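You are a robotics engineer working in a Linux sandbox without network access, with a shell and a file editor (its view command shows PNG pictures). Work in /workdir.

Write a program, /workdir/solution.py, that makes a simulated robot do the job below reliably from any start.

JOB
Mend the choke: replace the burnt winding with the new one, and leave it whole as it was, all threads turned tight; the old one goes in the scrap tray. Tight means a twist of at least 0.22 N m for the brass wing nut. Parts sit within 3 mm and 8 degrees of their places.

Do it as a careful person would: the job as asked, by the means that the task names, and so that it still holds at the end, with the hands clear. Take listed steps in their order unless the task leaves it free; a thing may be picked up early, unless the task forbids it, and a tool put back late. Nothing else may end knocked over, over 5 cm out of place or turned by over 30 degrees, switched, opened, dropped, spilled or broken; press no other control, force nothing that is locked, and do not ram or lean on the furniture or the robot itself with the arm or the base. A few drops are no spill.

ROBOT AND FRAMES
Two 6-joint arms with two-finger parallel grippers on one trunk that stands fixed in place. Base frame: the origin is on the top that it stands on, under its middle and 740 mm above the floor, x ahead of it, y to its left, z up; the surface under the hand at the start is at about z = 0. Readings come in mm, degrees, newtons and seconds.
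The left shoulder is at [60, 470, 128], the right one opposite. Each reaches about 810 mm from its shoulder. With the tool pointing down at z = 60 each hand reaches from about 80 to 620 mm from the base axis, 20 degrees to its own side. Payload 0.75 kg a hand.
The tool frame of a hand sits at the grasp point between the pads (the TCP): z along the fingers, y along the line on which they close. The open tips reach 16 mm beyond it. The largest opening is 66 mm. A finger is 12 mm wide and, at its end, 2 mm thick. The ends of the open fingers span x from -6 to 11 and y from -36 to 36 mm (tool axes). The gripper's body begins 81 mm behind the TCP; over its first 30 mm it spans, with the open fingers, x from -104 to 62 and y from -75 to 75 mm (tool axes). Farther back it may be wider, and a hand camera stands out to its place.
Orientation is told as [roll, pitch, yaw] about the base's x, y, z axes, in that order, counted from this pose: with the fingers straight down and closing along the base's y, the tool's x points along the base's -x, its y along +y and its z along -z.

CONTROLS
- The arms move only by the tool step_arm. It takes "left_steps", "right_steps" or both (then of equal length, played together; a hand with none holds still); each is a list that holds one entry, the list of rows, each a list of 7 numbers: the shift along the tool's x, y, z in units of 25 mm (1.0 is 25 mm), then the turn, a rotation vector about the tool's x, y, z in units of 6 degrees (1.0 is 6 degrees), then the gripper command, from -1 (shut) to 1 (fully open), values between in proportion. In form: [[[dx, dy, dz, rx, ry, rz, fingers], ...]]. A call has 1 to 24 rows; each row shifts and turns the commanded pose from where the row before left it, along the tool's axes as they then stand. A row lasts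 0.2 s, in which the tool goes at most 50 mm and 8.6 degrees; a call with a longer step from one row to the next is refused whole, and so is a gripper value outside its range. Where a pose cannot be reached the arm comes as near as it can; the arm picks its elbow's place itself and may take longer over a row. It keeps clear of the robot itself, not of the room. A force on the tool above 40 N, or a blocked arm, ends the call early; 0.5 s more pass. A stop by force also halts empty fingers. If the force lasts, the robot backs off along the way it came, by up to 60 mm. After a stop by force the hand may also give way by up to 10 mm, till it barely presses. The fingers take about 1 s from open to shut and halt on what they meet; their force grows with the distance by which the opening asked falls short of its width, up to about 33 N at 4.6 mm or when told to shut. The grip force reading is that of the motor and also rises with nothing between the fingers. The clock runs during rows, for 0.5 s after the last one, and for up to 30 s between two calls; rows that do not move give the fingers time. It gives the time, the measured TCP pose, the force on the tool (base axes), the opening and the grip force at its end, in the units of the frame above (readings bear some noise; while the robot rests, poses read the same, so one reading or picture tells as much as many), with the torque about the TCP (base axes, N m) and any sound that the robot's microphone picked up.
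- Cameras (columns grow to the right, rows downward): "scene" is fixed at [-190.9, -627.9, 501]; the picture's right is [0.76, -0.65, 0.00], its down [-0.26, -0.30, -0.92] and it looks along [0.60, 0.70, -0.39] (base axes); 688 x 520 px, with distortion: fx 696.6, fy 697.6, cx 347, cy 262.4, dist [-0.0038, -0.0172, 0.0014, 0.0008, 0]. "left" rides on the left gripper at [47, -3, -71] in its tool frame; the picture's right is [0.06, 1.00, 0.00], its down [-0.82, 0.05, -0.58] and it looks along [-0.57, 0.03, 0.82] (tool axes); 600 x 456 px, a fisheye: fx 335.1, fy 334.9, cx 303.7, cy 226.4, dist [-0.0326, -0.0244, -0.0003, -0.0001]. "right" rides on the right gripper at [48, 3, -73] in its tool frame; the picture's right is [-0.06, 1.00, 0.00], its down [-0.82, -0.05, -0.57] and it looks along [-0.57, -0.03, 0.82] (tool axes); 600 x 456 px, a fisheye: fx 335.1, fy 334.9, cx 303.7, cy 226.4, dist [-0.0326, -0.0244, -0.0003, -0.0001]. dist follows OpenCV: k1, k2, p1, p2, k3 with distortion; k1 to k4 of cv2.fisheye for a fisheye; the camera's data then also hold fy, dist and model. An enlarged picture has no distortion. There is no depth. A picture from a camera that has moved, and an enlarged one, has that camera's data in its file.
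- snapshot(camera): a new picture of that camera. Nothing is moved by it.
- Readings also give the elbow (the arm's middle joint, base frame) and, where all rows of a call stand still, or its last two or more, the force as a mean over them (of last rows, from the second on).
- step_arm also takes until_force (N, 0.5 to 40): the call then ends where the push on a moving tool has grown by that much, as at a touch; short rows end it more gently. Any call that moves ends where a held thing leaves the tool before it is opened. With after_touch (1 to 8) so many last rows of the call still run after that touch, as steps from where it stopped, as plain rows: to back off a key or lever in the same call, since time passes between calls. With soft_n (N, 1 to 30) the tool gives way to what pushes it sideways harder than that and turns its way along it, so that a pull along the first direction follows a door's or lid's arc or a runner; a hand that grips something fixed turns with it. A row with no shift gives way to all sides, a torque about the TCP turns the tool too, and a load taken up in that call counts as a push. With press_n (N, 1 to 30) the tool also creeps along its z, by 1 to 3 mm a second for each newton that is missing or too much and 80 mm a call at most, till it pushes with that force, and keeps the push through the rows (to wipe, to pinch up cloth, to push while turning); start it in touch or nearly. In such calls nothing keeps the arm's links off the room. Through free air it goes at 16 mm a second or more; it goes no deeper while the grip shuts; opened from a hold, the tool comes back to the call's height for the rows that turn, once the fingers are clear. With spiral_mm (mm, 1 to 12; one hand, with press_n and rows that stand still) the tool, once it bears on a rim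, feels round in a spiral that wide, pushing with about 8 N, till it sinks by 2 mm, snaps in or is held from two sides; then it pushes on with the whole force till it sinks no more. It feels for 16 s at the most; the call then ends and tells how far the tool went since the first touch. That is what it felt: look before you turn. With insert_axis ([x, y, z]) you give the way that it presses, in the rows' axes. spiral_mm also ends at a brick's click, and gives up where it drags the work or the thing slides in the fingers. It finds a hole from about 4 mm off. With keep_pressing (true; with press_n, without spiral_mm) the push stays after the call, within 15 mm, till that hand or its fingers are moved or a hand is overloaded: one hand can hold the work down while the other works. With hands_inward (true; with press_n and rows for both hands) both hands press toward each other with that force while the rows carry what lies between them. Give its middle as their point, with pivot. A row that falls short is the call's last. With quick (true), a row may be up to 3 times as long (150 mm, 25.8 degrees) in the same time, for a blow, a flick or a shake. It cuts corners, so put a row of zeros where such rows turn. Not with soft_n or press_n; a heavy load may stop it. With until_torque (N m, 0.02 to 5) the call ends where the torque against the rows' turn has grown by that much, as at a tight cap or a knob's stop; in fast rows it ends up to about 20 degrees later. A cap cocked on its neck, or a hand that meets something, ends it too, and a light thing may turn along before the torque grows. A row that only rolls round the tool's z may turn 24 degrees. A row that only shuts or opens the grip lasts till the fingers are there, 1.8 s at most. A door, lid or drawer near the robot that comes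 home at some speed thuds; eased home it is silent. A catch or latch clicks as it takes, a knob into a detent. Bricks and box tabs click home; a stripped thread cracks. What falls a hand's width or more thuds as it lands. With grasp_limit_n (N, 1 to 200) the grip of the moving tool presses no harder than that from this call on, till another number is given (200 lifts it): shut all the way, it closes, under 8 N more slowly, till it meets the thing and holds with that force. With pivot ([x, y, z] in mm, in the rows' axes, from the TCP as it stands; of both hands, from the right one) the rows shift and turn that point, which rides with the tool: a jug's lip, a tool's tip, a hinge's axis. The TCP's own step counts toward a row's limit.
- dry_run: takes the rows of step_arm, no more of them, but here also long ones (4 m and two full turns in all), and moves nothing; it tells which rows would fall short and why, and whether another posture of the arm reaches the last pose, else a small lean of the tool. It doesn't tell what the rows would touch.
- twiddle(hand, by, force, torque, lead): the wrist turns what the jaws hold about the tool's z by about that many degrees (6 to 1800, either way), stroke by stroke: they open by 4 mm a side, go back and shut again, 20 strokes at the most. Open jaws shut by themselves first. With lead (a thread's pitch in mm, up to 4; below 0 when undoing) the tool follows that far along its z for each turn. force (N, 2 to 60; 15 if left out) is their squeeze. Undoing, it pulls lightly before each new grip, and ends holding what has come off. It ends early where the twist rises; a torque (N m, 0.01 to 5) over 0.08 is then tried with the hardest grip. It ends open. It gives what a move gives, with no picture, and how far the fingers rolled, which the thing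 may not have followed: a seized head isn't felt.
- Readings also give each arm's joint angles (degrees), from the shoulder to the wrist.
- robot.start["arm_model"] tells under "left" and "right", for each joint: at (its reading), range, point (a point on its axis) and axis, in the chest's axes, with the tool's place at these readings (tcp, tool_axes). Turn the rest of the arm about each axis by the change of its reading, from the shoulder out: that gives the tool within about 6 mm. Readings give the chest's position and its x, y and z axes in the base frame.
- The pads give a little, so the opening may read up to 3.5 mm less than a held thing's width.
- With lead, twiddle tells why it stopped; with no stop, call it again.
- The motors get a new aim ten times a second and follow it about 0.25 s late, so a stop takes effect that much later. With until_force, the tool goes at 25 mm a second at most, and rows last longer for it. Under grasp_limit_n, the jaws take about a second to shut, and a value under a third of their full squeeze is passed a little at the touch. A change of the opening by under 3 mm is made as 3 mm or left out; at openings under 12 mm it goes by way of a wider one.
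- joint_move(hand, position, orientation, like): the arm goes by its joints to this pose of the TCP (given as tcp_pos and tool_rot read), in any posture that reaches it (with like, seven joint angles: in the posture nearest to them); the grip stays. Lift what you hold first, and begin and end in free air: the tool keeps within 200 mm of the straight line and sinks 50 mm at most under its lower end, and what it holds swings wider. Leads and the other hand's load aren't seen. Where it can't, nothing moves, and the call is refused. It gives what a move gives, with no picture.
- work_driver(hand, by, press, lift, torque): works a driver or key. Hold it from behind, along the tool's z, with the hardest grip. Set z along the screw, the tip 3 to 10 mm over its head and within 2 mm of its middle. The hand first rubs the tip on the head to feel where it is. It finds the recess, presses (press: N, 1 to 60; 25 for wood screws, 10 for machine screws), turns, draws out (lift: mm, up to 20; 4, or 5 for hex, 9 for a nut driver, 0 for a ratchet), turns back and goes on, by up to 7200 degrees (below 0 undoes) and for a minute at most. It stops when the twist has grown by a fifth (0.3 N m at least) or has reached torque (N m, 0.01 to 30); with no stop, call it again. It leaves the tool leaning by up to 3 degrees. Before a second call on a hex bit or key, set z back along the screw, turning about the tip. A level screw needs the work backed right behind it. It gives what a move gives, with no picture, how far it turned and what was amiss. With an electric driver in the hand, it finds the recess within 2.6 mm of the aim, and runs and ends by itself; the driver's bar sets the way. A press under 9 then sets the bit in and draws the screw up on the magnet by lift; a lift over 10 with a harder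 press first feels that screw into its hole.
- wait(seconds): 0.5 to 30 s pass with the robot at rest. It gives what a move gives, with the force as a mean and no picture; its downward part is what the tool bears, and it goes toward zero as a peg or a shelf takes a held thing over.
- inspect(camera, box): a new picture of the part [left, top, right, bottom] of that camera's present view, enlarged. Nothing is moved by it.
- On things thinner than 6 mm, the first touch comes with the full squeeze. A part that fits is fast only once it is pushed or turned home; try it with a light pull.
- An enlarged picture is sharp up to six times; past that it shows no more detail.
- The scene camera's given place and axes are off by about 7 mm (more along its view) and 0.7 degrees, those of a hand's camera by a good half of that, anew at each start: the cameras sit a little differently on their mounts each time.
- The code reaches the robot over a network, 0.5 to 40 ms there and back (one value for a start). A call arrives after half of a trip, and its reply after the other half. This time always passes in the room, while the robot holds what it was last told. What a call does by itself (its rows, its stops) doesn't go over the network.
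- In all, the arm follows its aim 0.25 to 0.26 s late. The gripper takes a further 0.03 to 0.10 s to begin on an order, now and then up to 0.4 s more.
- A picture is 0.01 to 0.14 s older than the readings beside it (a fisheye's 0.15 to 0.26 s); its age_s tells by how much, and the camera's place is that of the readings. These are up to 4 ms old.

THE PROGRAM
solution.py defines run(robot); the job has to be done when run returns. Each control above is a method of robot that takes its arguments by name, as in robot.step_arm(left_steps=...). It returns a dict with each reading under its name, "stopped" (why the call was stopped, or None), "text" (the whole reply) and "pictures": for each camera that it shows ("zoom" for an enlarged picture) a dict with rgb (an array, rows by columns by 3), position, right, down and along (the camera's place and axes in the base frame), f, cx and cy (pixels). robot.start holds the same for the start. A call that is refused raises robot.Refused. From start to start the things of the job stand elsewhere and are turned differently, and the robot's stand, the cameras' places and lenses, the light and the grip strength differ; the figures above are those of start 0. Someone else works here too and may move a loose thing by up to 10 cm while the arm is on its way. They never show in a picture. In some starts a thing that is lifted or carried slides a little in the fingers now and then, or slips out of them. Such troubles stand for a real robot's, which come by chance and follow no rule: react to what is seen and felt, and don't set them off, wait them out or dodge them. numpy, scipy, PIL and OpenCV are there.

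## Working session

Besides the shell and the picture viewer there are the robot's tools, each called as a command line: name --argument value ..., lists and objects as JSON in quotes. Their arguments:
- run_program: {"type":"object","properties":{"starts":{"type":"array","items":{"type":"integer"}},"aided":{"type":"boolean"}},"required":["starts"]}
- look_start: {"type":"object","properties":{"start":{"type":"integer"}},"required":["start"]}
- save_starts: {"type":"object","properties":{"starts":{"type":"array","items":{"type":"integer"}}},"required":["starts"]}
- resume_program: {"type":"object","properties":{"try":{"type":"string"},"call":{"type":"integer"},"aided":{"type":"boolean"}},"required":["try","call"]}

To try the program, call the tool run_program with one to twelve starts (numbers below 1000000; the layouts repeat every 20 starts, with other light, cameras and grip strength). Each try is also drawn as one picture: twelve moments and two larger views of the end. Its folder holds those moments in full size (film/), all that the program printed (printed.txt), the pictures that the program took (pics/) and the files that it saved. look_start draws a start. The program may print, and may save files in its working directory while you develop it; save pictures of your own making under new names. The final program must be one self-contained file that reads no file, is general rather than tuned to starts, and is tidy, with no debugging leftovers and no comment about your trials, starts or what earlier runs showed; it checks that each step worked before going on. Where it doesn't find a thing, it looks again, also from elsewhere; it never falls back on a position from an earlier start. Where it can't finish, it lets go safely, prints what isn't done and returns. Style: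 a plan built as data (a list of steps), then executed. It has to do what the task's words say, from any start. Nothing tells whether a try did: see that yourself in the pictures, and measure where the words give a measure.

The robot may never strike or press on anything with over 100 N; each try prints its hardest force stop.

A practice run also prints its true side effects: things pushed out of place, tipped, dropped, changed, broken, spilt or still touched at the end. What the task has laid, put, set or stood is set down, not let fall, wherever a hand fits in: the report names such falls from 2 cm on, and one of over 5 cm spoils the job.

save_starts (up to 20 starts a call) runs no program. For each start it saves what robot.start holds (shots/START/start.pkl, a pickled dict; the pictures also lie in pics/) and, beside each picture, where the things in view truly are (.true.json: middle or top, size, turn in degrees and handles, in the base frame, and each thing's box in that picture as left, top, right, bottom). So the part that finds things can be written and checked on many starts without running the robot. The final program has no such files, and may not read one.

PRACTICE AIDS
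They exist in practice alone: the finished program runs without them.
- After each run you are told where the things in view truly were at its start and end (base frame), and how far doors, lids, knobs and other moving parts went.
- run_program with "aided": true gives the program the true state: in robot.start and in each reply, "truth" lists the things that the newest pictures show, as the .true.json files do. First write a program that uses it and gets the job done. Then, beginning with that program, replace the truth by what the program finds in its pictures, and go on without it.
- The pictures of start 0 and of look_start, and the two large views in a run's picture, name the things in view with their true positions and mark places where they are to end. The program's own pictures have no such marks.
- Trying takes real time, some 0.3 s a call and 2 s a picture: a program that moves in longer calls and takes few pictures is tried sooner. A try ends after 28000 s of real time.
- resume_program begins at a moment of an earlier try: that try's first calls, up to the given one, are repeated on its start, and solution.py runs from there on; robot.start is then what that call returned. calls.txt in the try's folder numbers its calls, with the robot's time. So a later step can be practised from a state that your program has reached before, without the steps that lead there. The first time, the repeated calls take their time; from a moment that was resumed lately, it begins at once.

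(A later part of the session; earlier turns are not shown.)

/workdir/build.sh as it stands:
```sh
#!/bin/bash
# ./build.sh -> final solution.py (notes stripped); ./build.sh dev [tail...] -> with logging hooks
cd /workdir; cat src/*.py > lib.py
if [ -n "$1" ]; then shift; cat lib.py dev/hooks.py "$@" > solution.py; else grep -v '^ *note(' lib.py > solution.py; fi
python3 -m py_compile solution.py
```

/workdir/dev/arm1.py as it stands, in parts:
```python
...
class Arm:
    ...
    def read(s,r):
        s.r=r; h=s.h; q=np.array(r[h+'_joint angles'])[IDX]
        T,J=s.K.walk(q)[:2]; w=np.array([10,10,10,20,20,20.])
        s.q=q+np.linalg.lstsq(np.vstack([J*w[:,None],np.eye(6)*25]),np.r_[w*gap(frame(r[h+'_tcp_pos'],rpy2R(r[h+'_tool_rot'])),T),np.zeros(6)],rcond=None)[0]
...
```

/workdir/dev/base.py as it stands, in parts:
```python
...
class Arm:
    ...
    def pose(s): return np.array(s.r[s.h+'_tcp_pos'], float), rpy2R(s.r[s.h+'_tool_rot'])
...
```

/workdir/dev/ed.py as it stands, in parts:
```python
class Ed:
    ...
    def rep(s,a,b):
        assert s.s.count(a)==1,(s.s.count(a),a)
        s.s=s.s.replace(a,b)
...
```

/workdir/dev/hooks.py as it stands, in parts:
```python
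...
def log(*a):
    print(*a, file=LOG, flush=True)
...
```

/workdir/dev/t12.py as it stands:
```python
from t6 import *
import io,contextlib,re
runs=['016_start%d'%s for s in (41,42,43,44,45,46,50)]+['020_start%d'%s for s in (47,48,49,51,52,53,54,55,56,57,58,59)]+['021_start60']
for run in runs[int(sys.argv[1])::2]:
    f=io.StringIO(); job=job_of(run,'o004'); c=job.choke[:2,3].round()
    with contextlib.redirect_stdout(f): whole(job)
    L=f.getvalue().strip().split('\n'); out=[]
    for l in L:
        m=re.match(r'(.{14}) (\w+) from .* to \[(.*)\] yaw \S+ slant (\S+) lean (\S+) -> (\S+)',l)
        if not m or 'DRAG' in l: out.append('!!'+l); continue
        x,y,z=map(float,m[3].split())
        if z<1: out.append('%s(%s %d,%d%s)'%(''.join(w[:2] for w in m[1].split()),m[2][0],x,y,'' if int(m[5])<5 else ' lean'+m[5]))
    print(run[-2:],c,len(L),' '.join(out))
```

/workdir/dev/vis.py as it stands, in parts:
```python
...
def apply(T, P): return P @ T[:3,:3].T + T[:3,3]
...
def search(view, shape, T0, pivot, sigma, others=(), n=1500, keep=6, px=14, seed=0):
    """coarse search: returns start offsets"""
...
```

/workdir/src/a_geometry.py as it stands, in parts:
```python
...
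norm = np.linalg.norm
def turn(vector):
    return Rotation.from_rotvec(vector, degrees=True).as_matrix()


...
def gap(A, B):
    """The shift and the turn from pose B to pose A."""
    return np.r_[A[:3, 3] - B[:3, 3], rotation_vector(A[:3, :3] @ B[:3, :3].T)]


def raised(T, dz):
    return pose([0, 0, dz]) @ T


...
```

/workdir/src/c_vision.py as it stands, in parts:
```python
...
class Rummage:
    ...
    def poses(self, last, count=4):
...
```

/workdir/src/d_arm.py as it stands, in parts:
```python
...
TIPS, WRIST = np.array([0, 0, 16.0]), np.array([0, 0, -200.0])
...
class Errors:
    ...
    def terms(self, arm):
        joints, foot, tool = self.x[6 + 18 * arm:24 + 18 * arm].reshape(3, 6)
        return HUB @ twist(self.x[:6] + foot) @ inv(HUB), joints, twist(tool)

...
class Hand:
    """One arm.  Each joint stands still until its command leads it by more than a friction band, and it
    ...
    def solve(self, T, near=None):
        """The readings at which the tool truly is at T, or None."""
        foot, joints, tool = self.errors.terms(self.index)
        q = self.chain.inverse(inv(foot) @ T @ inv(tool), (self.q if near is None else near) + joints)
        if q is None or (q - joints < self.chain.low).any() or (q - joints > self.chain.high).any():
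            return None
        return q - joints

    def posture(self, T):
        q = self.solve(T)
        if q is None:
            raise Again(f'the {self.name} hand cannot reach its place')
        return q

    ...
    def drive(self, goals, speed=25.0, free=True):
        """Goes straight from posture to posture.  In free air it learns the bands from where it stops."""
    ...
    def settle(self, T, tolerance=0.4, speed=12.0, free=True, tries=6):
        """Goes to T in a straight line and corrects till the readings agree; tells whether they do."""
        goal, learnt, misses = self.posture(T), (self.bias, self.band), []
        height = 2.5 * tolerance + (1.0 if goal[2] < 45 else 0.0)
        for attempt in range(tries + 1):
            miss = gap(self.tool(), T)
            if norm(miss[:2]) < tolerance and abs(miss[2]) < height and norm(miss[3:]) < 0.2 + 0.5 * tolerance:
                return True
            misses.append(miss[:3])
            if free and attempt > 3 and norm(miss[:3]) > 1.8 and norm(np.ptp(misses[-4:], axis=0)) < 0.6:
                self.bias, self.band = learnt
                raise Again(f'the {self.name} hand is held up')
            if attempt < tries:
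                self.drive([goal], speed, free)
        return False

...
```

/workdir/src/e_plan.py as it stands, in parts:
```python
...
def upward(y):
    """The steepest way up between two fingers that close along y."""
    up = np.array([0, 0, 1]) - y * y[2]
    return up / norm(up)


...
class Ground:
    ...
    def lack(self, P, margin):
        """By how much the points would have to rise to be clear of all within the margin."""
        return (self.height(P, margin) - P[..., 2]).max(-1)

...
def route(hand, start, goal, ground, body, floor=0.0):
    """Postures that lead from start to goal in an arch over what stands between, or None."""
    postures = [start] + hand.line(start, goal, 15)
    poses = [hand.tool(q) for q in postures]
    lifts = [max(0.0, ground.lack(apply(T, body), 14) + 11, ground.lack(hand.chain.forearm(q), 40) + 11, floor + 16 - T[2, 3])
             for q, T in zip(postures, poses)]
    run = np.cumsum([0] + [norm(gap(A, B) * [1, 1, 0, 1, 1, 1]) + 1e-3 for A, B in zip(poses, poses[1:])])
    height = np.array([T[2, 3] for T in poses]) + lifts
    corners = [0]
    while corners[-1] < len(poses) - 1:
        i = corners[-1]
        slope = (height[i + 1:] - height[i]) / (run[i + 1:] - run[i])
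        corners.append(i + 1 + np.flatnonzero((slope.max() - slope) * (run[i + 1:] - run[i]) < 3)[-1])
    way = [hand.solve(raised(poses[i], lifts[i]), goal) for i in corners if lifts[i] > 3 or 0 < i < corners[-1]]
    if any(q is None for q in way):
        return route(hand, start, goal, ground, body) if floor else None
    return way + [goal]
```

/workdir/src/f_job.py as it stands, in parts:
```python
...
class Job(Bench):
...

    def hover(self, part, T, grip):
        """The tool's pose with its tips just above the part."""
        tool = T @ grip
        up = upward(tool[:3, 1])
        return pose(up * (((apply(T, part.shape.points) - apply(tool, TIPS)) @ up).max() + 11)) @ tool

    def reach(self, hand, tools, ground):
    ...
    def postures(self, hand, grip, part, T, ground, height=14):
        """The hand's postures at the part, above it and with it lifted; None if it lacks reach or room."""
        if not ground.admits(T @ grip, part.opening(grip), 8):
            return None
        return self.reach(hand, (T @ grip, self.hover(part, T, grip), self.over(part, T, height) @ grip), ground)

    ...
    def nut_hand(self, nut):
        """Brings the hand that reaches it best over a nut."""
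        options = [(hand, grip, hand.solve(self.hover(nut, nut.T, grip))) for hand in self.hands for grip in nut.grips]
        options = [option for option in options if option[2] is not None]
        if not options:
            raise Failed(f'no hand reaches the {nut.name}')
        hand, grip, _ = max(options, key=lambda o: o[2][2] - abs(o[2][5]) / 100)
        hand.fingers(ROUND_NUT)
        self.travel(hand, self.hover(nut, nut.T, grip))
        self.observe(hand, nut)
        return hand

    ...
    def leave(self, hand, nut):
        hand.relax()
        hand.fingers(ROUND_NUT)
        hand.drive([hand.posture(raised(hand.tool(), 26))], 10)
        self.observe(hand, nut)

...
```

```bash
cd /workdir; python3 - <<'E'
import glob,re,numpy as np
rows=[]
for f in sorted(glob.glob('runs/02[0-4]_*/log.txt')):
    L=open(f).read().split('\n'); step=''
    for i,l in enumerate(L):
        if l.startswith('STEP'): step=l
        m=re.match(r'  shut ([\d.]+)',l)
        if m and any(k in step for k in('undo','snug','tighten')) and float(m[1])<20 and L[i-1].startswith('   drive'):
            z=float(re.search(r'miss \[([^\]]*)\]',L[i-1])[1].split()[2])
            rows.append((z,float(m[1]),f[5:16],step.split(' call')[0],L[i+1][:90]))
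rows.sort()
z=np.array([r[0] for r in rows]); print(len(z),np.percentile(z,[0,1,5,25,50,75,95,99,100]))
for r in rows[:8]+rows[-12:]: print(r)
E
```

```text
282 [-2.74   -2.6795 -1.668  -0.56    0.135   0.725   1.9875  2.7423  3.08  ]
(-2.74, 12.8, '020_start55', 'STEP tighten right nut', '  !! 866 step_arm stopped in row 16 (right hand): the torque grew by the amount asked; the')
(-2.73, 12.8, '020_start59', 'STEP undo right nut', '  stroke -180.00 -157.41 -34.00 12.80 [-0.16  0.16 -0.03] 113.98')
(-2.72, 12.7, '024_start53', 'STEP undo right nut', '  stroke -180.00 -157.51 -33.01 12.70 [ 0.1  -0.13 -0.1 ] 114.61')
(-2.67, 12.8, '020_start56', 'STEP undo right nut', '  stroke -180.00 -157.46 -35.18 12.80 [ 0.16 -0.2  -0.08] 114.31')
(-2.67, 14.7, '024_start67', 'STEP undo right nut', 'AGAIN the fingers missed the right nut')
(-2.57, 12.7, '024_start66', 'STEP snug right nut', '  stroke 160.00 159.63 48.94 12.70 [-0.12  0.11  0.08] 114.38')
(-2.36, 12.7, '021_start53', 'STEP undo right nut', '  stroke -180.00 -157.60 -33.20 12.70 [ 0.1   0.08 -0.03] 114.47')
(-2.35, 12.8, '024_start69', 'STEP undo right nut', '  stroke -180.00 -157.92 -37.89 12.80 [-0.37  0.02 -0.03] 114.03')
(2.17, 12.5, '024_start66', 'STEP snug right nut', '  stroke 160.00 159.60 110.30 12.70 [ 0.14 -0.17  0.03] 116.50')
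(2.19, 12.7, '020_start48', 'STEP snug right nut', '  stroke 160.00 159.53 74.61 12.70 [ 0.06 -0.13  0.08] 115.84')
(2.21, 12.8, '020_start55', 'STEP snug right nut', '  stroke -150 -138.80 -132.89 12.50 [-0.06 -0.07 -0.04] 114.11')
(2.22, 12.9, '020_start49', 'STEP snug right nut', '  stroke 160.00 159.72 53.10 12.90 [ 0.1  -0.09  0.04] 113.84')
(2.28, 12.8, '020_start59', 'STEP snug right nut', '  stroke 160.00 159.79 83.99 12.80 [-0.22  0.19  0.08] 114.96')
(2.48, 12.8, '020_start51', 'STEP undo right nut', '  stroke -180.00 -157.60 -29.98 12.80 [ 0.2  -0.09 -0.06] 114.11')
(2.54, 12.8, '024_start68', 'STEP snug right nut', '  !! 815 step_arm stopped in row 16 (right hand): the torque grew by the amount asked; the')
(2.56, 12.7, '020_start48', 'STEP snug right nut', '  stroke -150 -138.79 -43.79 12.90 [-0.21  0.25 -0.07] 114.09')
(2.71, 13.0, '020_start47', 'STEP snug right nut', '  stroke 160.00 159.40 120.30 13.00 [-0.21  0.    0.06] 115.80')
(2.88, 5.2, '020_start48', 'STEP snug right nut', 'AGAIN the fingers missed the right nut')
(2.97, 12.8, '024_start69', 'STEP snug right nut', '  stroke 160.00 159.42 49.90 12.60 [ 0.31 -0.12  0.07] 113.53')
(3.08, 12.9, '020_start58', 'STEP snug right nut', '  stroke 160.00 159.84 115.61 12.90 [-0.17  0.21  0.03] 115.43')
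```

```bash
cd /workdir; grep -n -B16 -A3 "fingers missed" runs/020_start48/log.txt | cut -c1-170; grep -h AGAIN runs/02[0-4]_*/log.txt | sort | uniq -c | sort -rn
```

```text
772-  see right nut 0.76 164.90 [-0.12 -0.19  0.11 -0.12  0.13  0.05] o147.jpg err [-0.2  0.1  1.2] ttilt 0 at [365.2 -25.5 117.5] yaw -84.4 tilt 0.2
773-  locate 0.75 152.97 [-0.06 -0.14  0.1   0.05 -0.04 -0.06]
774-  see right nut 0.80 48.88 [ 0.01  0.17 -0.8  -0.03  0.02 -0.12] o148.jpg err [0.2 0.  0.4] ttilt 0 at [365.6 -25.5 116.7] yaw -84.5 tilt 0.0
775-   drive r t=1096 mv [  1.   -0.2 -28.1] miss [ 0.02 -0.65 -6.13 -0.55  0.42 -0.05] dq [-0.06  0.5   0.25  0.06 -0.05  0.  ] bias [-0.12  0.9  -0.67  0.08  0.37  0.  
776-   drive r t=1097 mv [-0.   0.6  6.1] miss [ 0.41 -0.81  2.1  -0.03 -0.12 -0.09] dq [-0.04 -0.14 -0.14 -0.12  0.24  0.01] bias [-0.1   1.   -0.66  0.11  0.31  0.  ] b
777-   drive r t=1098 mv [-0.4  0.8 -2.1] miss [ 0.11 -0.29 -1.38 -0.25  0.26 -0.11] dq [-0.06  0.37 -0.44  0.09  0.42  0.02] bias [-0.08  0.92 -0.64  0.09  0.23  0.01] b
778-  shut 12.90
779-  stroke 160.00 159.64 116.01 12.90 [-0.2  -0.03  0.01] 116.21
780-  locate 0.69 141.56 [ 0.19 -0.35 -0.47  0.35  0.12  0.04]
781-  see right nut 0.74 58.08 [ 0.09 -0.13  0.67  0.04  0.15 -0.01] o149.jpg err [0.1 0.2 0.6] ttilt 0 at [365.5 -25.4 116.9] yaw 115.8 tilt 0.2
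782-  shut 12.90
783-  stroke 160.00 159.67 95.78 12.90 [-0.24  0.3   0.02] 116.44
784-  locate 0.70 145.81 [ 0.25 -0.05  0.04  0.11  0.04  0.14]
785-  see right nut 0.76 59.16 [-0.04  0.11  0.18  0.02 -0.05  0.54] o150.jpg err [0.  0.1 1.3] ttilt 0 at [365.5 -25.4 116.6] yaw -43.3 tilt 0.1
786-   drive r t=1123 mv [ 0.8  0.1 -0.2] miss [ 0.03 -0.58  2.88  0.26 -0.35 -0.14] dq [ 0.02 -0.61  0.58 -0.15 -0.36  0.18] bias [-0.08  1.06 -0.68  0.12  0.27 -0.03] b
787-  shut 5.20
788:AGAIN the fingers missed the right nut
789-   drive r t=1132 mv [ -90.6 -314.4  100.9] miss [ 0.74 -0.63  4.13  0.48 -0.48 -0.05] dq [-0.28 -0.37 -0.47  0.1   0.15 -0.24] bias [-0.07  1.18 -0.5   0.12  0.23 -0
790-   drive l t=1135 mv [  77.  -219.7  -25.3] miss [-1.48 -0.21 -0.04  0.15 -0.14  0.17] dq [ 0.26 -0.13  0.2  -0.21 -0.03  0.42] bias [ 0.15  0.93  0.24 -0.12 -0.48  0
791-  locate 0.73 182.90 [-1.46 -0.59 -0.77  0.04 -0.3   0.  ]
     27 AGAIN no hand can take the yoke
     22 AGAIN the left hand was stopped
     17 AGAIN the bar has been dragged
     16 AGAIN the fingers missed the bar
     16 AGAIN no hand can take the yoke to its place
     15 AGAIN no hand can take the bar
     12 AGAIN the right hand finds no way
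      9 AGAIN no hand can take the left nut
      8 AGAIN no hand can take the bar to its place
      7 AGAIN the yoke has been dragged
      7 AGAIN the right hand was stopped
      5 AGAIN the choke is not seen at its place
      4 AGAIN the yoke has been turned over
      4 AGAIN the new winding is not seen at its place
      4 AGAIN the new winding has been turned over
      3 AGAIN the bar has been turned over
      3 AGAIN no hand can take the burnt winding to its place
      2 AGAIN the right hand cannot reach its place
      2 AGAIN the left hand is held up
      2 AGAIN the fingers missed the right nut
      1 AGAIN the yoke is not seen at its place
      1 AGAIN the left nut has been dragged
      1 AGAIN the left hand cannot reach its place
      1 AGAIN the burnt winding is not seen at its place
      1 AGAIN the burnt winding has been turned over
```

```bash
cd /workdir; cp -r src src_v3
python3 - <<'E'
import sys; sys.path.insert(0,'dev')
from ed import Ed
with Ed('src/d_arm.py') as e:
    e.rep('''    def posture(self, T):
''','''    def ease(self, T):
        """The pose, leant about the finger tips toward the shoulder if the arm would else be stretched."""
        tips, shoulder = apply(T, TIPS), apply(self.errors.terms(self.index)[0], self.chain.points[1])
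        axis = np.cross(shoulder - tips, T[:3, 2])
        lean = np.clip((norm(apply(T, WRIST) - shoulder) - 589) / 3.3, 0, 8)
        return pose(tips, turn(axis / norm(axis) * lean)) @ pose(-tips) @ T

    def posture(self, T):
''')
    e.rep('''        height = 2.5 * tolerance + (1.0 if goal[2] < 45 else 0.0)
        for attempt in range(tries + 1):
            miss = gap(self.tool(), T)
''','''        for attempt in range(tries + 1):
            miss, height = gap(self.tool(), T), 2.5 * tolerance + (1.0 if goal[2] < 45 and attempt > 2 else 0.0)
''')
with Ed('src/e_plan.py') as e:
    e.rep('''    way = [hand.solve(raised(poses[i], lifts[i]), goal) for i in corners if lifts[i] > 3 or 0 < i < corners[-1]]
''','''    tools = [raised(poses[i], lifts[i]) for i in corners if lifts[i] > 3 or 0 < i < corners[-1]]
    way = [hand.solve(hand.ease(T) if ground.lack(apply(hand.ease(T), body), 14) < -5 else T, goal) for T in tools]
''')
with Ed('src/f_job.py') as e:
    e.rep('''    def hover(self, part, T, grip):
        """The tool's pose with its tips just above the part."""
        tool = T @ grip
        up = upward(tool[:3, 1])
        return pose(up * (((apply(T, part.shape.points) - apply(tool, TIPS)) @ up).max() + 11)) @ tool
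''','''    def hover(self, hand, part, T, grip):
        """The tool's pose with its tips just above the part."""
        tool = T @ grip
        up = upward(tool[:3, 1])
        return hand.ease(pose(up * (((apply(T, part.shape.points) - apply(tool, TIPS)) @ up).max() + 11)) @ tool)
''')
    e.s=e.s.replace('self.hover(part, ','self.hover(hand, part, ').replace('self.hover(nut, ','self.hover(hand, nut, ')
    e.rep('hand.drive([hand.posture(raised(hand.tool(), 26))], 10)','hand.drive([hand.posture(hand.ease(raised(hand.tool(), 26)))], 10)')
E
grep -n "hover" src/f_job.py; ./build.sh dev; cat dev/t6.py
```

```text
282:    def hover(self, hand, part, T, grip):
301:        return self.reach(hand, (T @ grip, self.hover(hand, part, T, grip), self.over(part, T, height) @ grip), ground)
388:        self.travel(hand, self.hover(hand, part, part.T, grip))
391:            miss = gap(hand.tool(), self.hover(hand, part, part.T, grip))
394:            hand.settle(self.hover(hand, part, part.T, grip), 1.0)
470:        hand.drive([hand.posture(self.hover(hand, part, part.T, inv(part.held)))], 10)
517:        options = [(hand, grip, hand.solve(self.hover(hand, nut, nut.T, grip))) for hand in self.hands for grip in nut.grips]
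523:        self.travel(hand, self.hover(hand, nut, nut.T, grip))
from plan import *
import time
def show(job,part,goals):
    t=time.time()
    try:
        m=job.plan_move(part,goals)
        if m is None:
            print('DRAG',end=' '); h,tool,shift=job.plan_drag(part); m=h,inv(part.T)@tool,pose(shift)@part.T
        h,g,T=m
        print('%-14s'%part.name,h.name,'from',part.T[:3,3].round(),'to',T[:3,3].round(),'yaw %.0f slant %.0f lean %.0f -> %.0f'%(yaw_of(T),tilt_of(T),180-tilt_of(part.T@g),180-tilt_of(T@g)),'%.1fs'%(time.time()-t)); return T
    except Again as e: print(part.name,part.T[:3,3].round(),e,'%.1fs'%(time.time()-t))
def seats(job,p):
    seat=raised(job.choke@p.seat,(THREAD_Z-NUT_Z)*(p.shape is NUT))
    return [seat@pose(yaw=y) for y in ((0,180,90,-90) if p.shape in (NUT,BUSH) else (0,180))]
def trays(job): return [flat(job.parts['tray'].T)@pose([0,0,4],yaw=y) for y in (0,180,90,-90)]
def whole(job):
    for st in PLAN:
        if st[0] not in('park','scrap','seat'): continue
        p=job.parts[st[1]]
        goals=[] if st[0]=='park' else trays(job) if st[0]=='scrap' else seats(job,p)
        for _ in range(3):
            T=show(job,p,goals)
            if T is None: return
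            p.T=T
            if not goals or any(T is g for g in goals): break
if __name__=='__main__':
    for run in sys.argv[1:]:
        print('==',run); whole(job_of(run,'o004'))
```

```bash
cd /workdir/dev; (timeout 550 python3 t12.py 0 > /tmp/a0.txt 2>&1 &) ; timeout 550 python3 t12.py 1 > /tmp/a1.txt 2>&1; sleep 5; cat /tmp/a0.txt /tmp/a1.txt | cut -c1-220
```

```text
41 [369.  62.] 15 lenu(l 430,225) lebu(l 295,225) rinu(r 295,-105) ribu(r 235,-90) ba(l 220,180) yo(l 295,330) buwi(l 205,0)
43 [357.  62.] 15 lenu(l 415,225) lebu(l 280,225) rinu(r 280,-105) ribu(r 220,-90) ba(l 205,180) yo(l 490,255) buwi(l 205,0)
45 [283.  31.] 14 lenu(l 220,195) lebu(l 370,225) rinu(r 205,-120) ribu(r 220,-195) ba(l 295,285) yo(l 445,300)
50 [325.  32.] 14 lenu(l 235,180) lebu(l 385,195) rinu(r 265,-135) ribu(r 190,-90) ba(l 310,285) yo(l 430,75)
48 [368.  60.] 15 lenu(l 430,225) lebu(l 295,225) rinu(r 295,-105) ribu(r 235,-90) ba(l 220,180) yo(l 295,330) buwi(l 205,0)
51 [361.  72.] 15 lenu(l 430,240) lebu(l 250,195) rinu(r 280,-90) ribu(r 220,-90) ba(l 190,210) yo(l 505,270) buwi(l 205,0)
53 [369.  62.] 16 lenu(l 430,225) lebu(l 295,225) rinu(r 295,-90) ribu(r 235,-105) ba(l 220,180) yo(l 505,270) buwi(l 205,0) newi(l 295,330 lean34)
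55 [375.  73.] 15 lenu(l 295,225) lebu(l 445,240) rinu(r 310,-90) ribu(r 250,-90) ba(l 220,180) yo(l 370,300) buwi(l 205,0)
57 [310.  24.] 14 lenu(l 235,180) lebu(l 400,210) rinu(r 235,-135) ribu(r 235,-210) ba(l 310,270) yo(l 475,240)
59 [382.  59.] 15 lenu(l 295,210) lebu(l 235,150) rinu(r 325,-105) ribu(r 250,-90) ba(l 280,285) yo(l 445,330) buwi(l 220,0)
42 [374.  70.] 15 lenu(l 445,225) lebu(l 295,255) rinu(r 295,-90) ribu(r 310,-165) ba(l 295,330) yo(l 220,90) buwi(l 205,0)
44 [364.  67.] 15 lenu(l 310,240) lebu(l 250,210) rinu(r 280,-90) ribu(r 220,-90) ba(l 190,225) yo(l 385,285) buwi(l 205,0)
46 [364.  81.] 15 lenu(l 280,240) lebu(l 220,165) rinu(r 295,-90) ribu(r 235,-105) ba(l 370,330) yo(l 475,135) buwi(l 205,0)
47 [377.  75.] 15 lenu(l 310,240) lebu(l 250,210) rinu(r 295,-90) ribu(r 310,-165) ba(l 190,225) yo(l 520,300) buwi(l 205,0)
49 [355.  53.] 15 lenu(l 430,210) lebu(l 250,180) rinu(r 280,-105) ribu(r 220,-90) ba(l 190,195) yo(l 280,300) buwi(l 205,0)
52 [352. -40.] 15 lenu(l 280,120) lebu(l 220,90) rinu(r 280,-195) ribu(r 220,-165) ba(r 520,-300) yo(r 460,-120) newi(l 205,0)
54 [325.  29.] 14 lenu(l 325,225) lebu(l 250,195) rinu(r 250,-135) ribu(r 190,-90) ba(l 190,210) yo(l 400,300)
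56 [380.  87.] 19 lenu(l 310,255) lebu(l 250,210) rinu(l 235,90 lean12) ribu(l 205,165 lean12) ba(l 505,225) yo(l 235,330) buwi(l 205,0) ribu(l 205,165) ribu(l 205,165) ribu(l 205,165) rinu(l 235,90) rinu(l 235,90) rinu(
58 [361.  75.] 15 lenu(l 445,225) lebu(l 250,210) rinu(r 280,-90) ribu(r 220,-90) ba(l 190,225) yo(l 520,300) buwi(l 205,0)
60 [304.  -6.] 14 lenu(l 235,150) lebu(l 385,150) rinu(r 235,-165) ribu(r 415,-135) ba(r 490,-240) yo(l 235,225)
```

run_program --starts '[53,75,76,77,78,79,80,81,82,83,84,85]' --aided true

```text
start 53: the program ran to its end; ended at 1437 s after 926 calls; force stops 0; side effects: none; picture: runs/025_start53/film.png
truly, at the start (base frame, mm): winding middle [370.0, 122.0, 49.0], turned -90.0 degrees; winding middle [537.0, 67.0, 23.0], turned 11.0 degrees; winding middle [370.0, 18.0, 49.0], turned -90.0 degrees; laminated iron yoke middle [370.0, 70.0, 85.0], turned -90.0 degrees; clamp bar middle [370.0, 70.0, 101.0], turned -90.0 degrees; white insulating bush middle [370.0, 156.0, 109.0], turned -90.0 degrees; white insulating bush middle [370.0, -16.0, 109.0], turned -90.0 degrees; brass wing nut middle [370.0, 156.0, 124.0], turned -90.0 degrees; brass wing nut middle [370.0, -16.0, 124.0], turned -90.0 degrees; burnt winding middle [370.0, 70.0, 49.0], turned -90.0 degrees; scrap tray top [430.0, -200.0, 4.0], turned -90.0 degrees; choke core middle [370.0, 70.0, 64.0], turned -90.0 degrees; scrap tray middle [430.0, -200.0, 16.0], turned -90.0 degrees
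truly, at the end (base frame, mm): winding middle [371.0, 122.0, 49.0], turned -90.0 degrees; winding middle [371.0, 70.0, 49.0], turned 90.0 degrees; winding middle [372.0, 18.0, 49.0], turned -90.0 degrees; laminated iron yoke middle [371.0, 71.0, 85.0], turned 90.0 degrees; clamp bar middle [371.0, 71.0, 100.0], turned -90.0 degrees; white insulating bush middle [371.0, 156.0, 109.0], turned -90.0 degrees; white insulating bush middle [372.0, -16.0, 109.0], turned -90.0 degrees; brass wing nut middle [371.0, 156.0, 124.0], turned -129.0 degrees; brass wing nut middle [371.0, -16.0, 124.0], turned -151.0 degrees; burnt winding middle [429.0, -200.0, 27.0], turned -90.0 degrees; scrap tray top [430.0, -200.0, 4.0], turned -90.0 degrees; scrap tray middle [430.0, -200.0, 16.0], turned -90.0 degrees; choke core middle [371.0, 70.0, 64.0], turned -90.0 degrees; cream pole wedge middle [404.0, -735.0, 34.0], turned 2.0 degrees
The choke is mended.

start 75: the program ran to its end; ended at 1405 s after 922 calls; force stops 0; side effects: none; picture: runs/025_start75/film.png
truly, at the start (base frame, mm): winding middle [370.0, 122.0, 49.0], turned -90.0 degrees; winding middle [477.0, 105.0, 23.0], turned -114.0 degrees; winding middle [370.0, 18.0, 49.0], turned -90.0 degrees; laminated iron yoke middle [370.0, 70.0, 85.0], turned -90.0 degrees; clamp bar middle [370.0, 70.0, 101.0], turned -90.0 degrees; white insulating bush middle [370.0, 156.0, 109.0], turned -90.0 degrees; white insulating bush middle [370.0, -16.0, 109.0], turned -90.0 degrees; brass wing nut middle [370.0, 156.0, 124.0], turned -90.0 degrees; brass wing nut middle [370.0, -16.0, 124.0], turned -90.0 degrees; burnt winding middle [370.0, 70.0, 49.0], turned -90.0 degrees; scrap tray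 top [430.0, -200.0, 4.0], turned -90.0 degrees; choke core middle [370.0, 70.0, 64.0], turned -90.0 degrees; scrap tray middle [430.0, -200.0, 16.0], turned -90.0 degrees
truly, at the end (base frame, mm): winding middle [370.0, 122.0, 49.0], turned -90.0 degrees; winding middle [370.0, 69.0, 49.0], turned -90.0 degrees; winding middle [369.0, 18.0, 49.0], turned -90.0 degrees; laminated iron yoke middle [370.0, 70.0, 85.0], turned -90.0 degrees; clamp bar middle [369.0, 70.0, 100.0], turned -90.0 degrees; white insulating bush middle [369.0, 155.0, 109.0], turned -91.0 degrees; white insulating bush middle [369.0, -16.0, 109.0], turned -91.0 degrees; brass wing nut middle [370.0, 156.0, 124.0], turned 164.0 degrees; brass wing nut middle [369.0, -16.0, 124.0], turned 42.0 degrees; burnt winding middle [430.0, -201.0, 27.0], turned -90.0 degrees; scrap tray top [430.0, -200.0, 4.0], turned -90.0 degrees; scrap tray middle [430.0, -200.0, 16.0], turned -90.0 degrees; choke core middle [369.0, 70.0, 64.0], turned -90.0 degrees; cream pole wedge middle [404.0, -735.0, 34.0], turned 2.0 degrees
The choke is mended.

start 76: the program ran to its end; ended at 1533 s after 1028 calls; force stops 0; side effects: none; picture: runs/025_start76/film.png
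truly, at the start (base frame, mm): winding middle [370.0, 122.0, 49.0], turned -90.0 degrees; winding middle [405.0, 265.0, 23.0], turned 83.0 degrees; winding middle [370.0, 18.0, 49.0], turned -90.0 degrees; laminated iron yoke middle [370.0, 70.0, 85.0], turned -90.0 degrees; clamp bar middle [370.0, 70.0, 101.0], turned -90.0 degrees; white insulating bush middle [370.0, 156.0, 109.0], turned -90.0 degrees; white insulating bush middle [370.0, -16.0, 109.0], turned -90.0 degrees; brass wing nut middle [370.0, 156.0, 124.0], turned -90.0 degrees; brass wing nut middle [370.0, -16.0, 124.0], turned -90.0 degrees; burnt winding middle [370.0, 70.0, 49.0], turned -90.0 degrees; scrap tray top [430.0, -200.0, 4.0], turned -90.0 degrees; choke core middle [370.0, 70.0, 64.0], turned -90.0 degrees; scrap tray middle [430.0, -200.0, 16.0], turned -90.0 degrees
truly, at the end (base frame, mm): winding middle [369.0, 122.0, 49.0], turned -90.0 degrees; winding middle [369.0, 70.0, 49.0], turned 90.0 degrees; winding middle [369.0, 18.0, 49.0], turned -90.0 degrees; laminated iron yoke middle [369.0, 70.0, 85.0], turned -90.0 degrees; clamp bar middle [369.0, 69.0, 100.0], turned -90.0 degrees; white insulating bush middle [369.0, 155.0, 109.0], turned -89.0 degrees; white insulating bush middle [369.0, -16.0, 109.0], turned -90.0 degrees; brass wing nut middle [369.0, 156.0, 124.0], turned 166.0 degrees; brass wing nut middle [369.0, -16.0, 124.0], turned -138.0 degrees; burnt winding middle [430.0, -199.0, 27.0], turned -90.0 degrees; scrap tray top [430.0, -200.0, 4.0], turned -90.0 degrees; scrap tray middle [430.0, -200.0, 16.0], turned -90.0 degrees; choke core middle [369.0, 70.0, 64.0], turned -90.0 degrees; cream pole wedge middle [404.0, -735.0, 34.0], turned 2.0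 degrees
The choke is mended.

start 77: the program ran to its end; ended at 1387 s after 925 calls; force stops 0; side effects: none; picture: runs/025_start77/film.png
truly, at the start (base frame, mm): winding middle [320.0, 72.0, 49.0], turned -90.0 degrees; winding middle [408.0, 129.0, 23.0], turned -9.0 degrees; winding middle [320.0, -32.0, 49.0], turned -90.0 degrees; laminated iron yoke middle [320.0, 20.0, 85.0], turned -90.0 degrees; clamp bar middle [320.0, 20.0, 101.0], turned -90.0 degrees; white insulating bush middle [320.0, 106.0, 109.0], turned -90.0 degrees; white insulating bush middle [320.0, -66.0, 109.0], turned -90.0 degrees; brass wing nut middle [320.0, 106.0, 124.0], turned -90.0 degrees; brass wing nut middle [320.0, -66.0, 124.0], turned -90.0 degrees; burnt winding middle [320.0, 20.0, 49.0], turned -90.0 degrees; scrap tray top [380.0, -250.0, 4.0], turned -90.0 degrees; scrap tray middle [380.0, -250.0, 16.0], turned -90.0 degrees; choke core middle [320.0, 20.0, 64.0], turned -90.0 degrees
truly, at the end (base frame, mm): winding middle [320.0, 71.0, 49.0], turned -90.0 degrees; winding middle [320.0, 19.0, 49.0], turned 90.0 degrees; winding middle [319.0, -33.0, 49.0], turned -90.0 degrees; laminated iron yoke middle [320.0, 19.0, 85.0], turned -90.0 degrees; clamp bar middle [319.0, 19.0, 100.0], turned -90.0 degrees; white insulating bush middle [319.0, 105.0, 109.0], turned -90.0 degrees; white insulating bush middle [319.0, -67.0, 109.0], turned -90.0 degrees; brass wing nut middle [320.0, 105.0, 124.0], turned 162.0 degrees; brass wing nut middle [319.0, -67.0, 124.0], turned -117.0 degrees; burnt winding middle [387.0, -251.0, 27.0], turned -91.0 degrees; scrap tray top [380.0, -250.0, 4.0], turned -90.0 degrees; scrap tray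 middle [380.0, -250.0, 16.0], turned -90.0 degrees; choke core middle [319.0, 19.0, 64.0], turned -90.0 degrees
The choke is mended.

start 78: the program ran to its end; ended at 1450 s after 956 calls; force stops 0; side effects: none; picture: runs/025_start78/film.png
truly, at the start (base frame, mm): winding middle [370.0, 122.0, 49.0], turned -90.0 degrees; winding middle [345.0, 231.0, 23.0], turned -20.0 degrees; winding middle [370.0, 18.0, 49.0], turned -90.0 degrees; laminated iron yoke middle [370.0, 70.0, 85.0], turned -90.0 degrees; clamp bar middle [370.0, 70.0, 101.0], turned -90.0 degrees; white insulating bush middle [370.0, 156.0, 109.0], turned -90.0 degrees; white insulating bush middle [370.0, -16.0, 109.0], turned -90.0 degrees; brass wing nut middle [370.0, 156.0, 124.0], turned -90.0 degrees; brass wing nut middle [370.0, -16.0, 124.0], turned -90.0 degrees; burnt winding middle [370.0, 70.0, 49.0], turned -90.0 degrees; scrap tray top [430.0, -200.0, 4.0], turned -90.0 degrees; choke core middle [370.0, 70.0, 64.0], turned -90.0 degrees; scrap tray middle [430.0, -200.0, 16.0], turned -90.0 degrees
truly, at the end (base frame, mm): winding middle [370.0, 122.0, 49.0], turned -90.0 degrees; winding middle [370.0, 69.0, 49.0], turned -90.0 degrees; winding middle [370.0, 18.0, 49.0], turned -90.0 degrees; laminated iron yoke middle [369.0, 70.0, 85.0], turned -90.0 degrees; clamp bar middle [370.0, 69.0, 100.0], turned -90.0 degrees; white insulating bush middle [369.0, 156.0, 109.0], turned -84.0 degrees; white insulating bush middle [370.0, -17.0, 109.0], turned -90.0 degrees; brass wing nut middle [370.0, 156.0, 124.0], turned -159.0 degrees; brass wing nut middle [370.0, -16.0, 124.0], turned -116.0 degrees; burnt winding middle [431.0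, -199.0, 27.0], turned -90.0 degrees; scrap tray top [430.0, -200.0, 4.0], turned -90.0 degrees; scrap tray middle [430.0, -200.0, 16.0], turned -90.0 degrees; choke core middle [370.0, 70.0, 64.0], turned -90.0 degrees; cream pole wedge middle [404.0, -735.0, 34.0], turned 2.0 degrees
The choke is mended.

start 79: the program ran to its end; ended at 1442 s after 960 calls; force stops 0; side effects: none; picture: runs/025_start79/film.png
truly, at the start (base frame, mm): winding middle [370.0, 122.0, 49.0], turned -90.0 degrees; winding middle [493.0, 195.0, 23.0], turned 80.0 degrees; winding middle [370.0, 18.0, 49.0], turned -90.0 degrees; laminated iron yoke middle [370.0, 70.0, 85.0], turned -90.0 degrees; clamp bar middle [370.0, 70.0, 101.0], turned -90.0 degrees; white insulating bush middle [370.0, 156.0, 109.0], turned -90.0 degrees; white insulating bush middle [370.0, -16.0, 109.0], turned -90.0 degrees; brass wing nut middle [370.0, 156.0, 124.0], turned -90.0 degrees; brass wing nut middle [370.0, -16.0, 124.0], turned -90.0 degrees; burnt winding middle [370.0, 70.0, 49.0], turned -90.0 degrees; scrap tray top [430.0, -200.0, 4.0], turned -90.0 degrees; scrap tray middle [430.0, -200.0, 16.0], turned -90.0 degrees; choke core middle [370.0, 70.0, 64.0], turned -90.0 degrees
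truly, at the end (base frame, mm): winding middle [370.0, 122.0, 49.0], turned -90.0 degrees; winding middle [370.0, 70.0, 49.0], turned 90.0 degrees; winding middle [370.0, 18.0, 49.0], turned -90.0 degrees; laminated iron yoke middle [370.0, 70.0, 85.0], turned -90.0 degrees; clamp bar middle [370.0, 70.0, 100.0], turned -90.0 degrees; white insulating bush middle [370.0, 156.0, 109.0], turned -89.0 degrees; white insulating bush middle [371.0, -16.0, 109.0], turned -91.0 degrees; brass wing nut middle [370.0, 156.0, 124.0], turned 168.0 degrees; brass wing nut middle [370.0, -16.0, 124.0], turned -2.0 degrees; burnt winding middle [431.0, -200.0, 27.0], turned -90.0 degrees; scrap tray top [430.0, -200.0, 4.0], turned -90.0 degrees; scrap tray middle [430.0, -200.0, 16.0], turned -90.0 degrees; choke core middle [370.0, 70.0, 64.0], turned -90.0 degrees; cream pole wedge middle [404.0, -735.0, 34.0], turned 2.0 degrees
The choke is mended.

start 80: the program ran to its end; ended at 1540 s after 979 calls; force stops 2, the hardest at 40 N; side effects: none; picture: runs/025_start80/film.png
truly, at the start (base frame, mm): winding middle [320.0, 72.0, 49.0], turned -90.0 degrees; winding middle [477.0, 78.0, 23.0], turned -111.0 degrees; winding middle [320.0, -32.0, 49.0], turned -90.0 degrees; laminated iron yoke middle [320.0, 20.0, 85.0], turned -90.0 degrees; clamp bar middle [320.0, 20.0, 101.0], turned -90.0 degrees; white insulating bush middle [320.0, 106.0, 109.0], turned -90.0 degrees; white insulating bush middle [320.0, -66.0, 109.0], turned -90.0 degrees; brass wing nut middle [320.0, 106.0, 124.0], turned -90.0 degrees; brass wing nut middle [320.0, -66.0, 124.0], turned -90.0 degrees; burnt winding middle [320.0, 20.0, 49.0], turned -90.0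 degrees; scrap tray top [380.0, -250.0, 4.0], turned -90.0 degrees; choke core middle [320.0, 20.0, 64.0], turned -90.0 degrees; scrap tray middle [380.0, -250.0, 16.0], turned -90.0 degrees
truly, at the end (base frame, mm): winding middle [321.0, 71.0, 49.0], turned -90.0 degrees; winding middle [321.0, 19.0, 49.0], turned 90.0 degrees; winding middle [320.0, -33.0, 49.0], turned -90.0 degrees; laminated iron yoke middle [321.0, 19.0, 85.0], turned 90.0 degrees; clamp bar middle [321.0, 19.0, 100.0], turned -90.0 degrees; white insulating bush middle [321.0, 105.0, 109.0], turned -90.0 degrees; white insulating bush middle [320.0, -67.0, 109.0], turned -90.0 degrees; brass wing nut middle [321.0, 105.0, 124.0], turned 178.0 degrees; brass wing nut middle [320.0, -67.0, 124.0], turned 59.0 degrees; burnt winding middle [379.0, -250.0, 27.0], turned -90.0 degrees; scrap tray top [380.0, -250.0, 4.0], turned -90.0 degrees; scrap tray middle [380.0, -250.0, 16.0], turned -90.0 degrees; choke core middle [321.0, 19.0, 64.0], turned -90.0 degrees
The choke is mended.

start 81: the program ran to its end; ended at 1484 s after 952 calls; force stops 0; side effects: none; picture: runs/025_start81/film.png
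truly, at the start (base frame, mm): winding middle [370.0, 122.0, 49.0], turned -90.0 degrees; winding middle [518.0, 341.0, 23.0], turned 123.0 degrees; winding middle [370.0, 18.0, 49.0], turned -90.0 degrees; laminated iron yoke middle [370.0, 70.0, 85.0], turned -90.0 degrees; clamp bar middle [370.0, 70.0, 101.0], turned -90.0 degrees; white insulating bush middle [370.0, 156.0, 109.0], turned -90.0 degrees; white insulating bush middle [370.0, -16.0, 109.0], turned -90.0 degrees; brass wing nut middle [370.0, 156.0, 124.0], turned -90.0 degrees; brass wing nut middle [370.0, -16.0, 124.0], turned -90.0 degrees; burnt winding middle [370.0, 70.0, 49.0], turned -90.0 degrees; scrap tray top [430.0, -200.0, 4.0], turned -90.0 degrees; choke core middle [370.0, 70.0, 64.0], turned -90.0 degrees; scrap tray middle [430.0, -200.0, 16.0], turned -90.0 degrees
truly, at the end (base frame, mm): winding middle [370.0, 122.0, 49.0], turned -90.0 degrees; winding middle [370.0, 69.0, 49.0], turned 90.0 degrees; winding middle [369.0, 18.0, 49.0], turned -90.0 degrees; laminated iron yoke middle [370.0, 69.0, 85.0], turned -90.0 degrees; clamp bar middle [370.0, 69.0, 100.0], turned -90.0 degrees; white insulating bush middle [370.0, 155.0, 109.0], turned -41.0 degrees; white insulating bush middle [370.0, -16.0, 109.0], turned -77.0 degrees; brass wing nut middle [370.0, 156.0, 124.0], turned -128.0 degrees; brass wing nut middle [369.0, -16.0, 124.0], turned -142.0 degrees; burnt winding middle [429.0, -199.0, 27.0], turned -90.0 degrees; scrap tray top [430.0, -200.0, 4.0], turned -90.0 degrees; scrap tray middle [430.0, -200.0, 16.0], turned -90.0 degrees; choke core middle [370.0, 70.0, 64.0], turned -90.0 degrees; cream pole wedge middle [404.0, -735.0, 34.0], turned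 2.0 degrees
The choke is mended.

start 82: the program ran to its end; ended at 1514 s after 996 calls; force stops 0; side effects: none; picture: runs/025_start82/film.png
truly, at the start (base frame, mm): winding middle [370.0, 122.0, 49.0], turned -90.0 degrees; winding middle [230.0, 178.0, 23.0], turned -112.0 degrees; winding middle [370.0, 18.0, 49.0], turned -90.0 degrees; laminated iron yoke middle [370.0, 70.0, 85.0], turned -90.0 degrees; clamp bar middle [370.0, 70.0, 101.0], turned -90.0 degrees; white insulating bush middle [370.0, 156.0, 109.0], turned -90.0 degrees; white insulating bush middle [370.0, -16.0, 109.0], turned -90.0 degrees; brass wing nut middle [370.0, 156.0, 124.0], turned -90.0 degrees; brass wing nut middle [370.0, -16.0, 124.0], turned -90.0 degrees; burnt winding middle [370.0, 70.0, 49.0], turned -90.0 degrees; scrap tray top [430.0, -200.0, 4.0], turned -90.0 degrees; choke core middle [370.0, 70.0, 64.0], turned -90.0 degrees; scrap tray middle [430.0, -200.0, 16.0], turned -90.0 degrees
truly, at the end (base frame, mm): winding middle [368.0, 122.0, 49.0], turned -90.0 degrees; winding middle [368.0, 70.0, 49.0], turned -90.0 degrees; winding middle [368.0, 18.0, 49.0], turned -90.0 degrees; laminated iron yoke middle [368.0, 70.0, 85.0], turned -90.0 degrees; clamp bar middle [367.0, 69.0, 100.0], turned -90.0 degrees; white insulating bush middle [367.0, 156.0, 109.0], turned -89.0 degrees; white insulating bush middle [368.0, -16.0, 109.0], turned -96.0 degrees; brass wing nut middle [368.0, 156.0, 124.0], turned -135.0 degrees; brass wing nut middle [368.0, -16.0, 124.0], turned 3.0 degrees; burnt winding middle [431.0, -200.0, 27.0], turned -90.0 degrees; scrap tray top [430.0, -200.0, 4.0], turned -90.0 degrees; scrap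 tray middle [430.0, -200.0, 16.0], turned -90.0 degrees; choke core middle [368.0, 70.0, 64.0], turned -90.0 degrees; cream pole wedge middle [404.0, -735.0, 34.0], turned 2.0 degrees
The choke is mended.

start 83: the program ran to its end; ended at 1425 s after 967 calls; force stops 0; side effects: none; picture: runs/025_start83/film.png
truly, at the start (base frame, mm): winding middle [370.0, 122.0, 49.0], turned -90.0 degrees; winding middle [472.0, 128.0, 23.0], turned 161.0 degrees; winding middle [370.0, 18.0, 49.0], turned -90.0 degrees; laminated iron yoke middle [370.0, 70.0, 85.0], turned -90.0 degrees; clamp bar middle [370.0, 70.0, 101.0], turned -90.0 degrees; white insulating bush middle [370.0, 156.0, 109.0], turned -90.0 degrees; white insulating bush middle [370.0, -16.0, 109.0], turned -90.0 degrees; brass wing nut middle [370.0, 156.0, 124.0], turned -90.0 degrees; brass wing nut middle [370.0, -16.0, 124.0], turned -90.0 degrees; burnt winding middle [370.0, 70.0, 49.0], turned -90.0 degrees; scrap tray top [430.0, -200.0, 4.0], turned -90.0 degrees; choke core middle [370.0, 70.0, 64.0], turned -90.0 degrees; scrap tray middle [430.0, -200.0, 16.0], turned -90.0 degrees
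truly, at the end (base frame, mm): winding middle [370.0, 122.0, 49.0], turned -90.0 degrees; winding middle [369.0, 71.0, 49.0], turned 90.0 degrees; winding middle [370.0, 18.0, 49.0], turned -90.0 degrees; laminated iron yoke middle [369.0, 70.0, 85.0], turned -90.0 degrees; clamp bar middle [370.0, 71.0, 100.0], turned -90.0 degrees; white insulating bush middle [369.0, 156.0, 109.0], turned -90.0 degrees; white insulating bush middle [370.0, -15.0, 109.0], turned -90.0 degrees; brass wing nut middle [369.0, 156.0, 124.0], turned -137.0 degrees; brass wing nut middle [370.0, -16.0, 124.0], turned 176.0 degrees; burnt winding middle [430.0, -201.0, 27.0], turned -90.0 degrees; scrap tray top [430.0, -200.0, 4.0], turned -90.0 degrees; scrap tray middle [430.0, -200.0, 16.0], turned -90.0 degrees; choke core middle [370.0, 70.0, 64.0], turned -90.0 degrees; cream pole wedge middle [404.0, -735.0, 34.0], turned 2.0 degrees
The choke is mended.

start 84: the program ran to its end; ended at 1467 s after 989 calls; force stops 0; side effects: none; picture: runs/025_start84/film.png
truly, at the start (base frame, mm): winding middle [370.0, 122.0, 49.0], turned -90.0 degrees; winding middle [477.0, 216.0, 23.0], turned -171.0 degrees; winding middle [370.0, 18.0, 49.0], turned -90.0 degrees; laminated iron yoke middle [370.0, 70.0, 85.0], turned -90.0 degrees; clamp bar middle [370.0, 70.0, 101.0], turned -90.0 degrees; white insulating bush middle [370.0, 156.0, 109.0], turned -90.0 degrees; white insulating bush middle [370.0, -16.0, 109.0], turned -90.0 degrees; brass wing nut middle [370.0, 156.0, 124.0], turned -90.0 degrees; brass wing nut middle [370.0, -16.0, 124.0], turned -90.0 degrees; burnt winding middle [370.0, 70.0, 49.0], turned -90.0 degrees; scrap tray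 top [430.0, -200.0, 4.0], turned -90.0 degrees; choke core middle [370.0, 70.0, 64.0], turned -90.0 degrees; scrap tray middle [430.0, -200.0, 16.0], turned -90.0 degrees
truly, at the end (base frame, mm): winding middle [370.0, 122.0, 49.0], turned -90.0 degrees; winding middle [370.0, 70.0, 49.0], turned 90.0 degrees; winding middle [369.0, 18.0, 49.0], turned -90.0 degrees; laminated iron yoke middle [369.0, 70.0, 85.0], turned -90.0 degrees; clamp bar middle [370.0, 70.0, 100.0], turned -90.0 degrees; white insulating bush middle [371.0, 155.0, 109.0], turned -91.0 degrees; white insulating bush middle [369.0, -16.0, 109.0], turned -90.0 degrees; brass wing nut middle [370.0, 156.0, 124.0], turned 172.0 degrees; brass wing nut middle [369.0, -16.0, 124.0], turned 57.0 degrees; burnt winding middle [431.0, -201.0, 27.0], turned -90.0 degrees; scrap tray top [430.0, -200.0, 4.0], turned -90.0 degrees; scrap tray middle [430.0, -200.0, 16.0], turned -90.0 degrees; choke core middle [370.0, 70.0, 64.0], turned -90.0 degrees; cream pole wedge middle [404.0, -735.0, 34.0], turned 2.0 degrees
The choke is mended.

start 85: the program ran to its end; ended at 1351 s after 875 calls; force stops 0; side effects: none; picture: runs/025_start85/film.png
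truly, at the start (base frame, mm): winding middle [270.0, 72.0, 49.0], turned -90.0 degrees; winding middle [412.0, 149.0, 23.0], turned -174.0 degrees; winding middle [270.0, -32.0, 49.0], turned -90.0 degrees; laminated iron yoke middle [270.0, 20.0, 85.0], turned -90.0 degrees; clamp bar middle [270.0, 20.0, 101.0], turned -90.0 degrees; white insulating bush middle [270.0, 106.0, 109.0], turned -90.0 degrees; white insulating bush middle [270.0, -66.0, 109.0], turned -90.0 degrees; brass wing nut middle [270.0, 106.0, 124.0], turned -90.0 degrees; brass wing nut middle [270.0, -66.0, 124.0], turned -90.0 degrees; burnt winding middle [270.0, 20.0, 49.0], turned -90.0 degrees; scrap tray top [330.0, -250.0, 4.0], turned -90.0 degrees; scrap tray middle [330.0, -250.0, 16.0], turned -90.0 degrees; choke core middle [270.0, 20.0, 64.0], turned -90.0 degrees
truly, at the end (base frame, mm): winding middle [270.0, 72.0, 49.0], turned -90.0 degrees; winding middle [270.0, 20.0, 49.0], turned -90.0 degrees; winding middle [270.0, -32.0, 49.0], turned -90.0 degrees; laminated iron yoke middle [270.0, 20.0, 85.0], turned -90.0 degrees; clamp bar middle [270.0, 19.0, 100.0], turned -90.0 degrees; white insulating bush middle [270.0, 105.0, 109.0], turned -90.0 degrees; white insulating bush middle [270.0, -65.0, 109.0], turned -90.0 degrees; brass wing nut middle [270.0, 106.0, 124.0], turned 168.0 degrees; brass wing nut middle [270.0, -66.0, 124.0], turned -179.0 degrees; burnt winding middle [331.0, -250.0, 27.0], turned -90.0 degrees; scrap tray top [330.0, -250.0, 4.0], turned -90.0 degrees; scrap tray middle [330.0, -250.0, 16.0], turned -90.0 degrees; choke core middle [270.0, 20.0, 64.0], turned -90.0 degrees
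The choke is mended.
```

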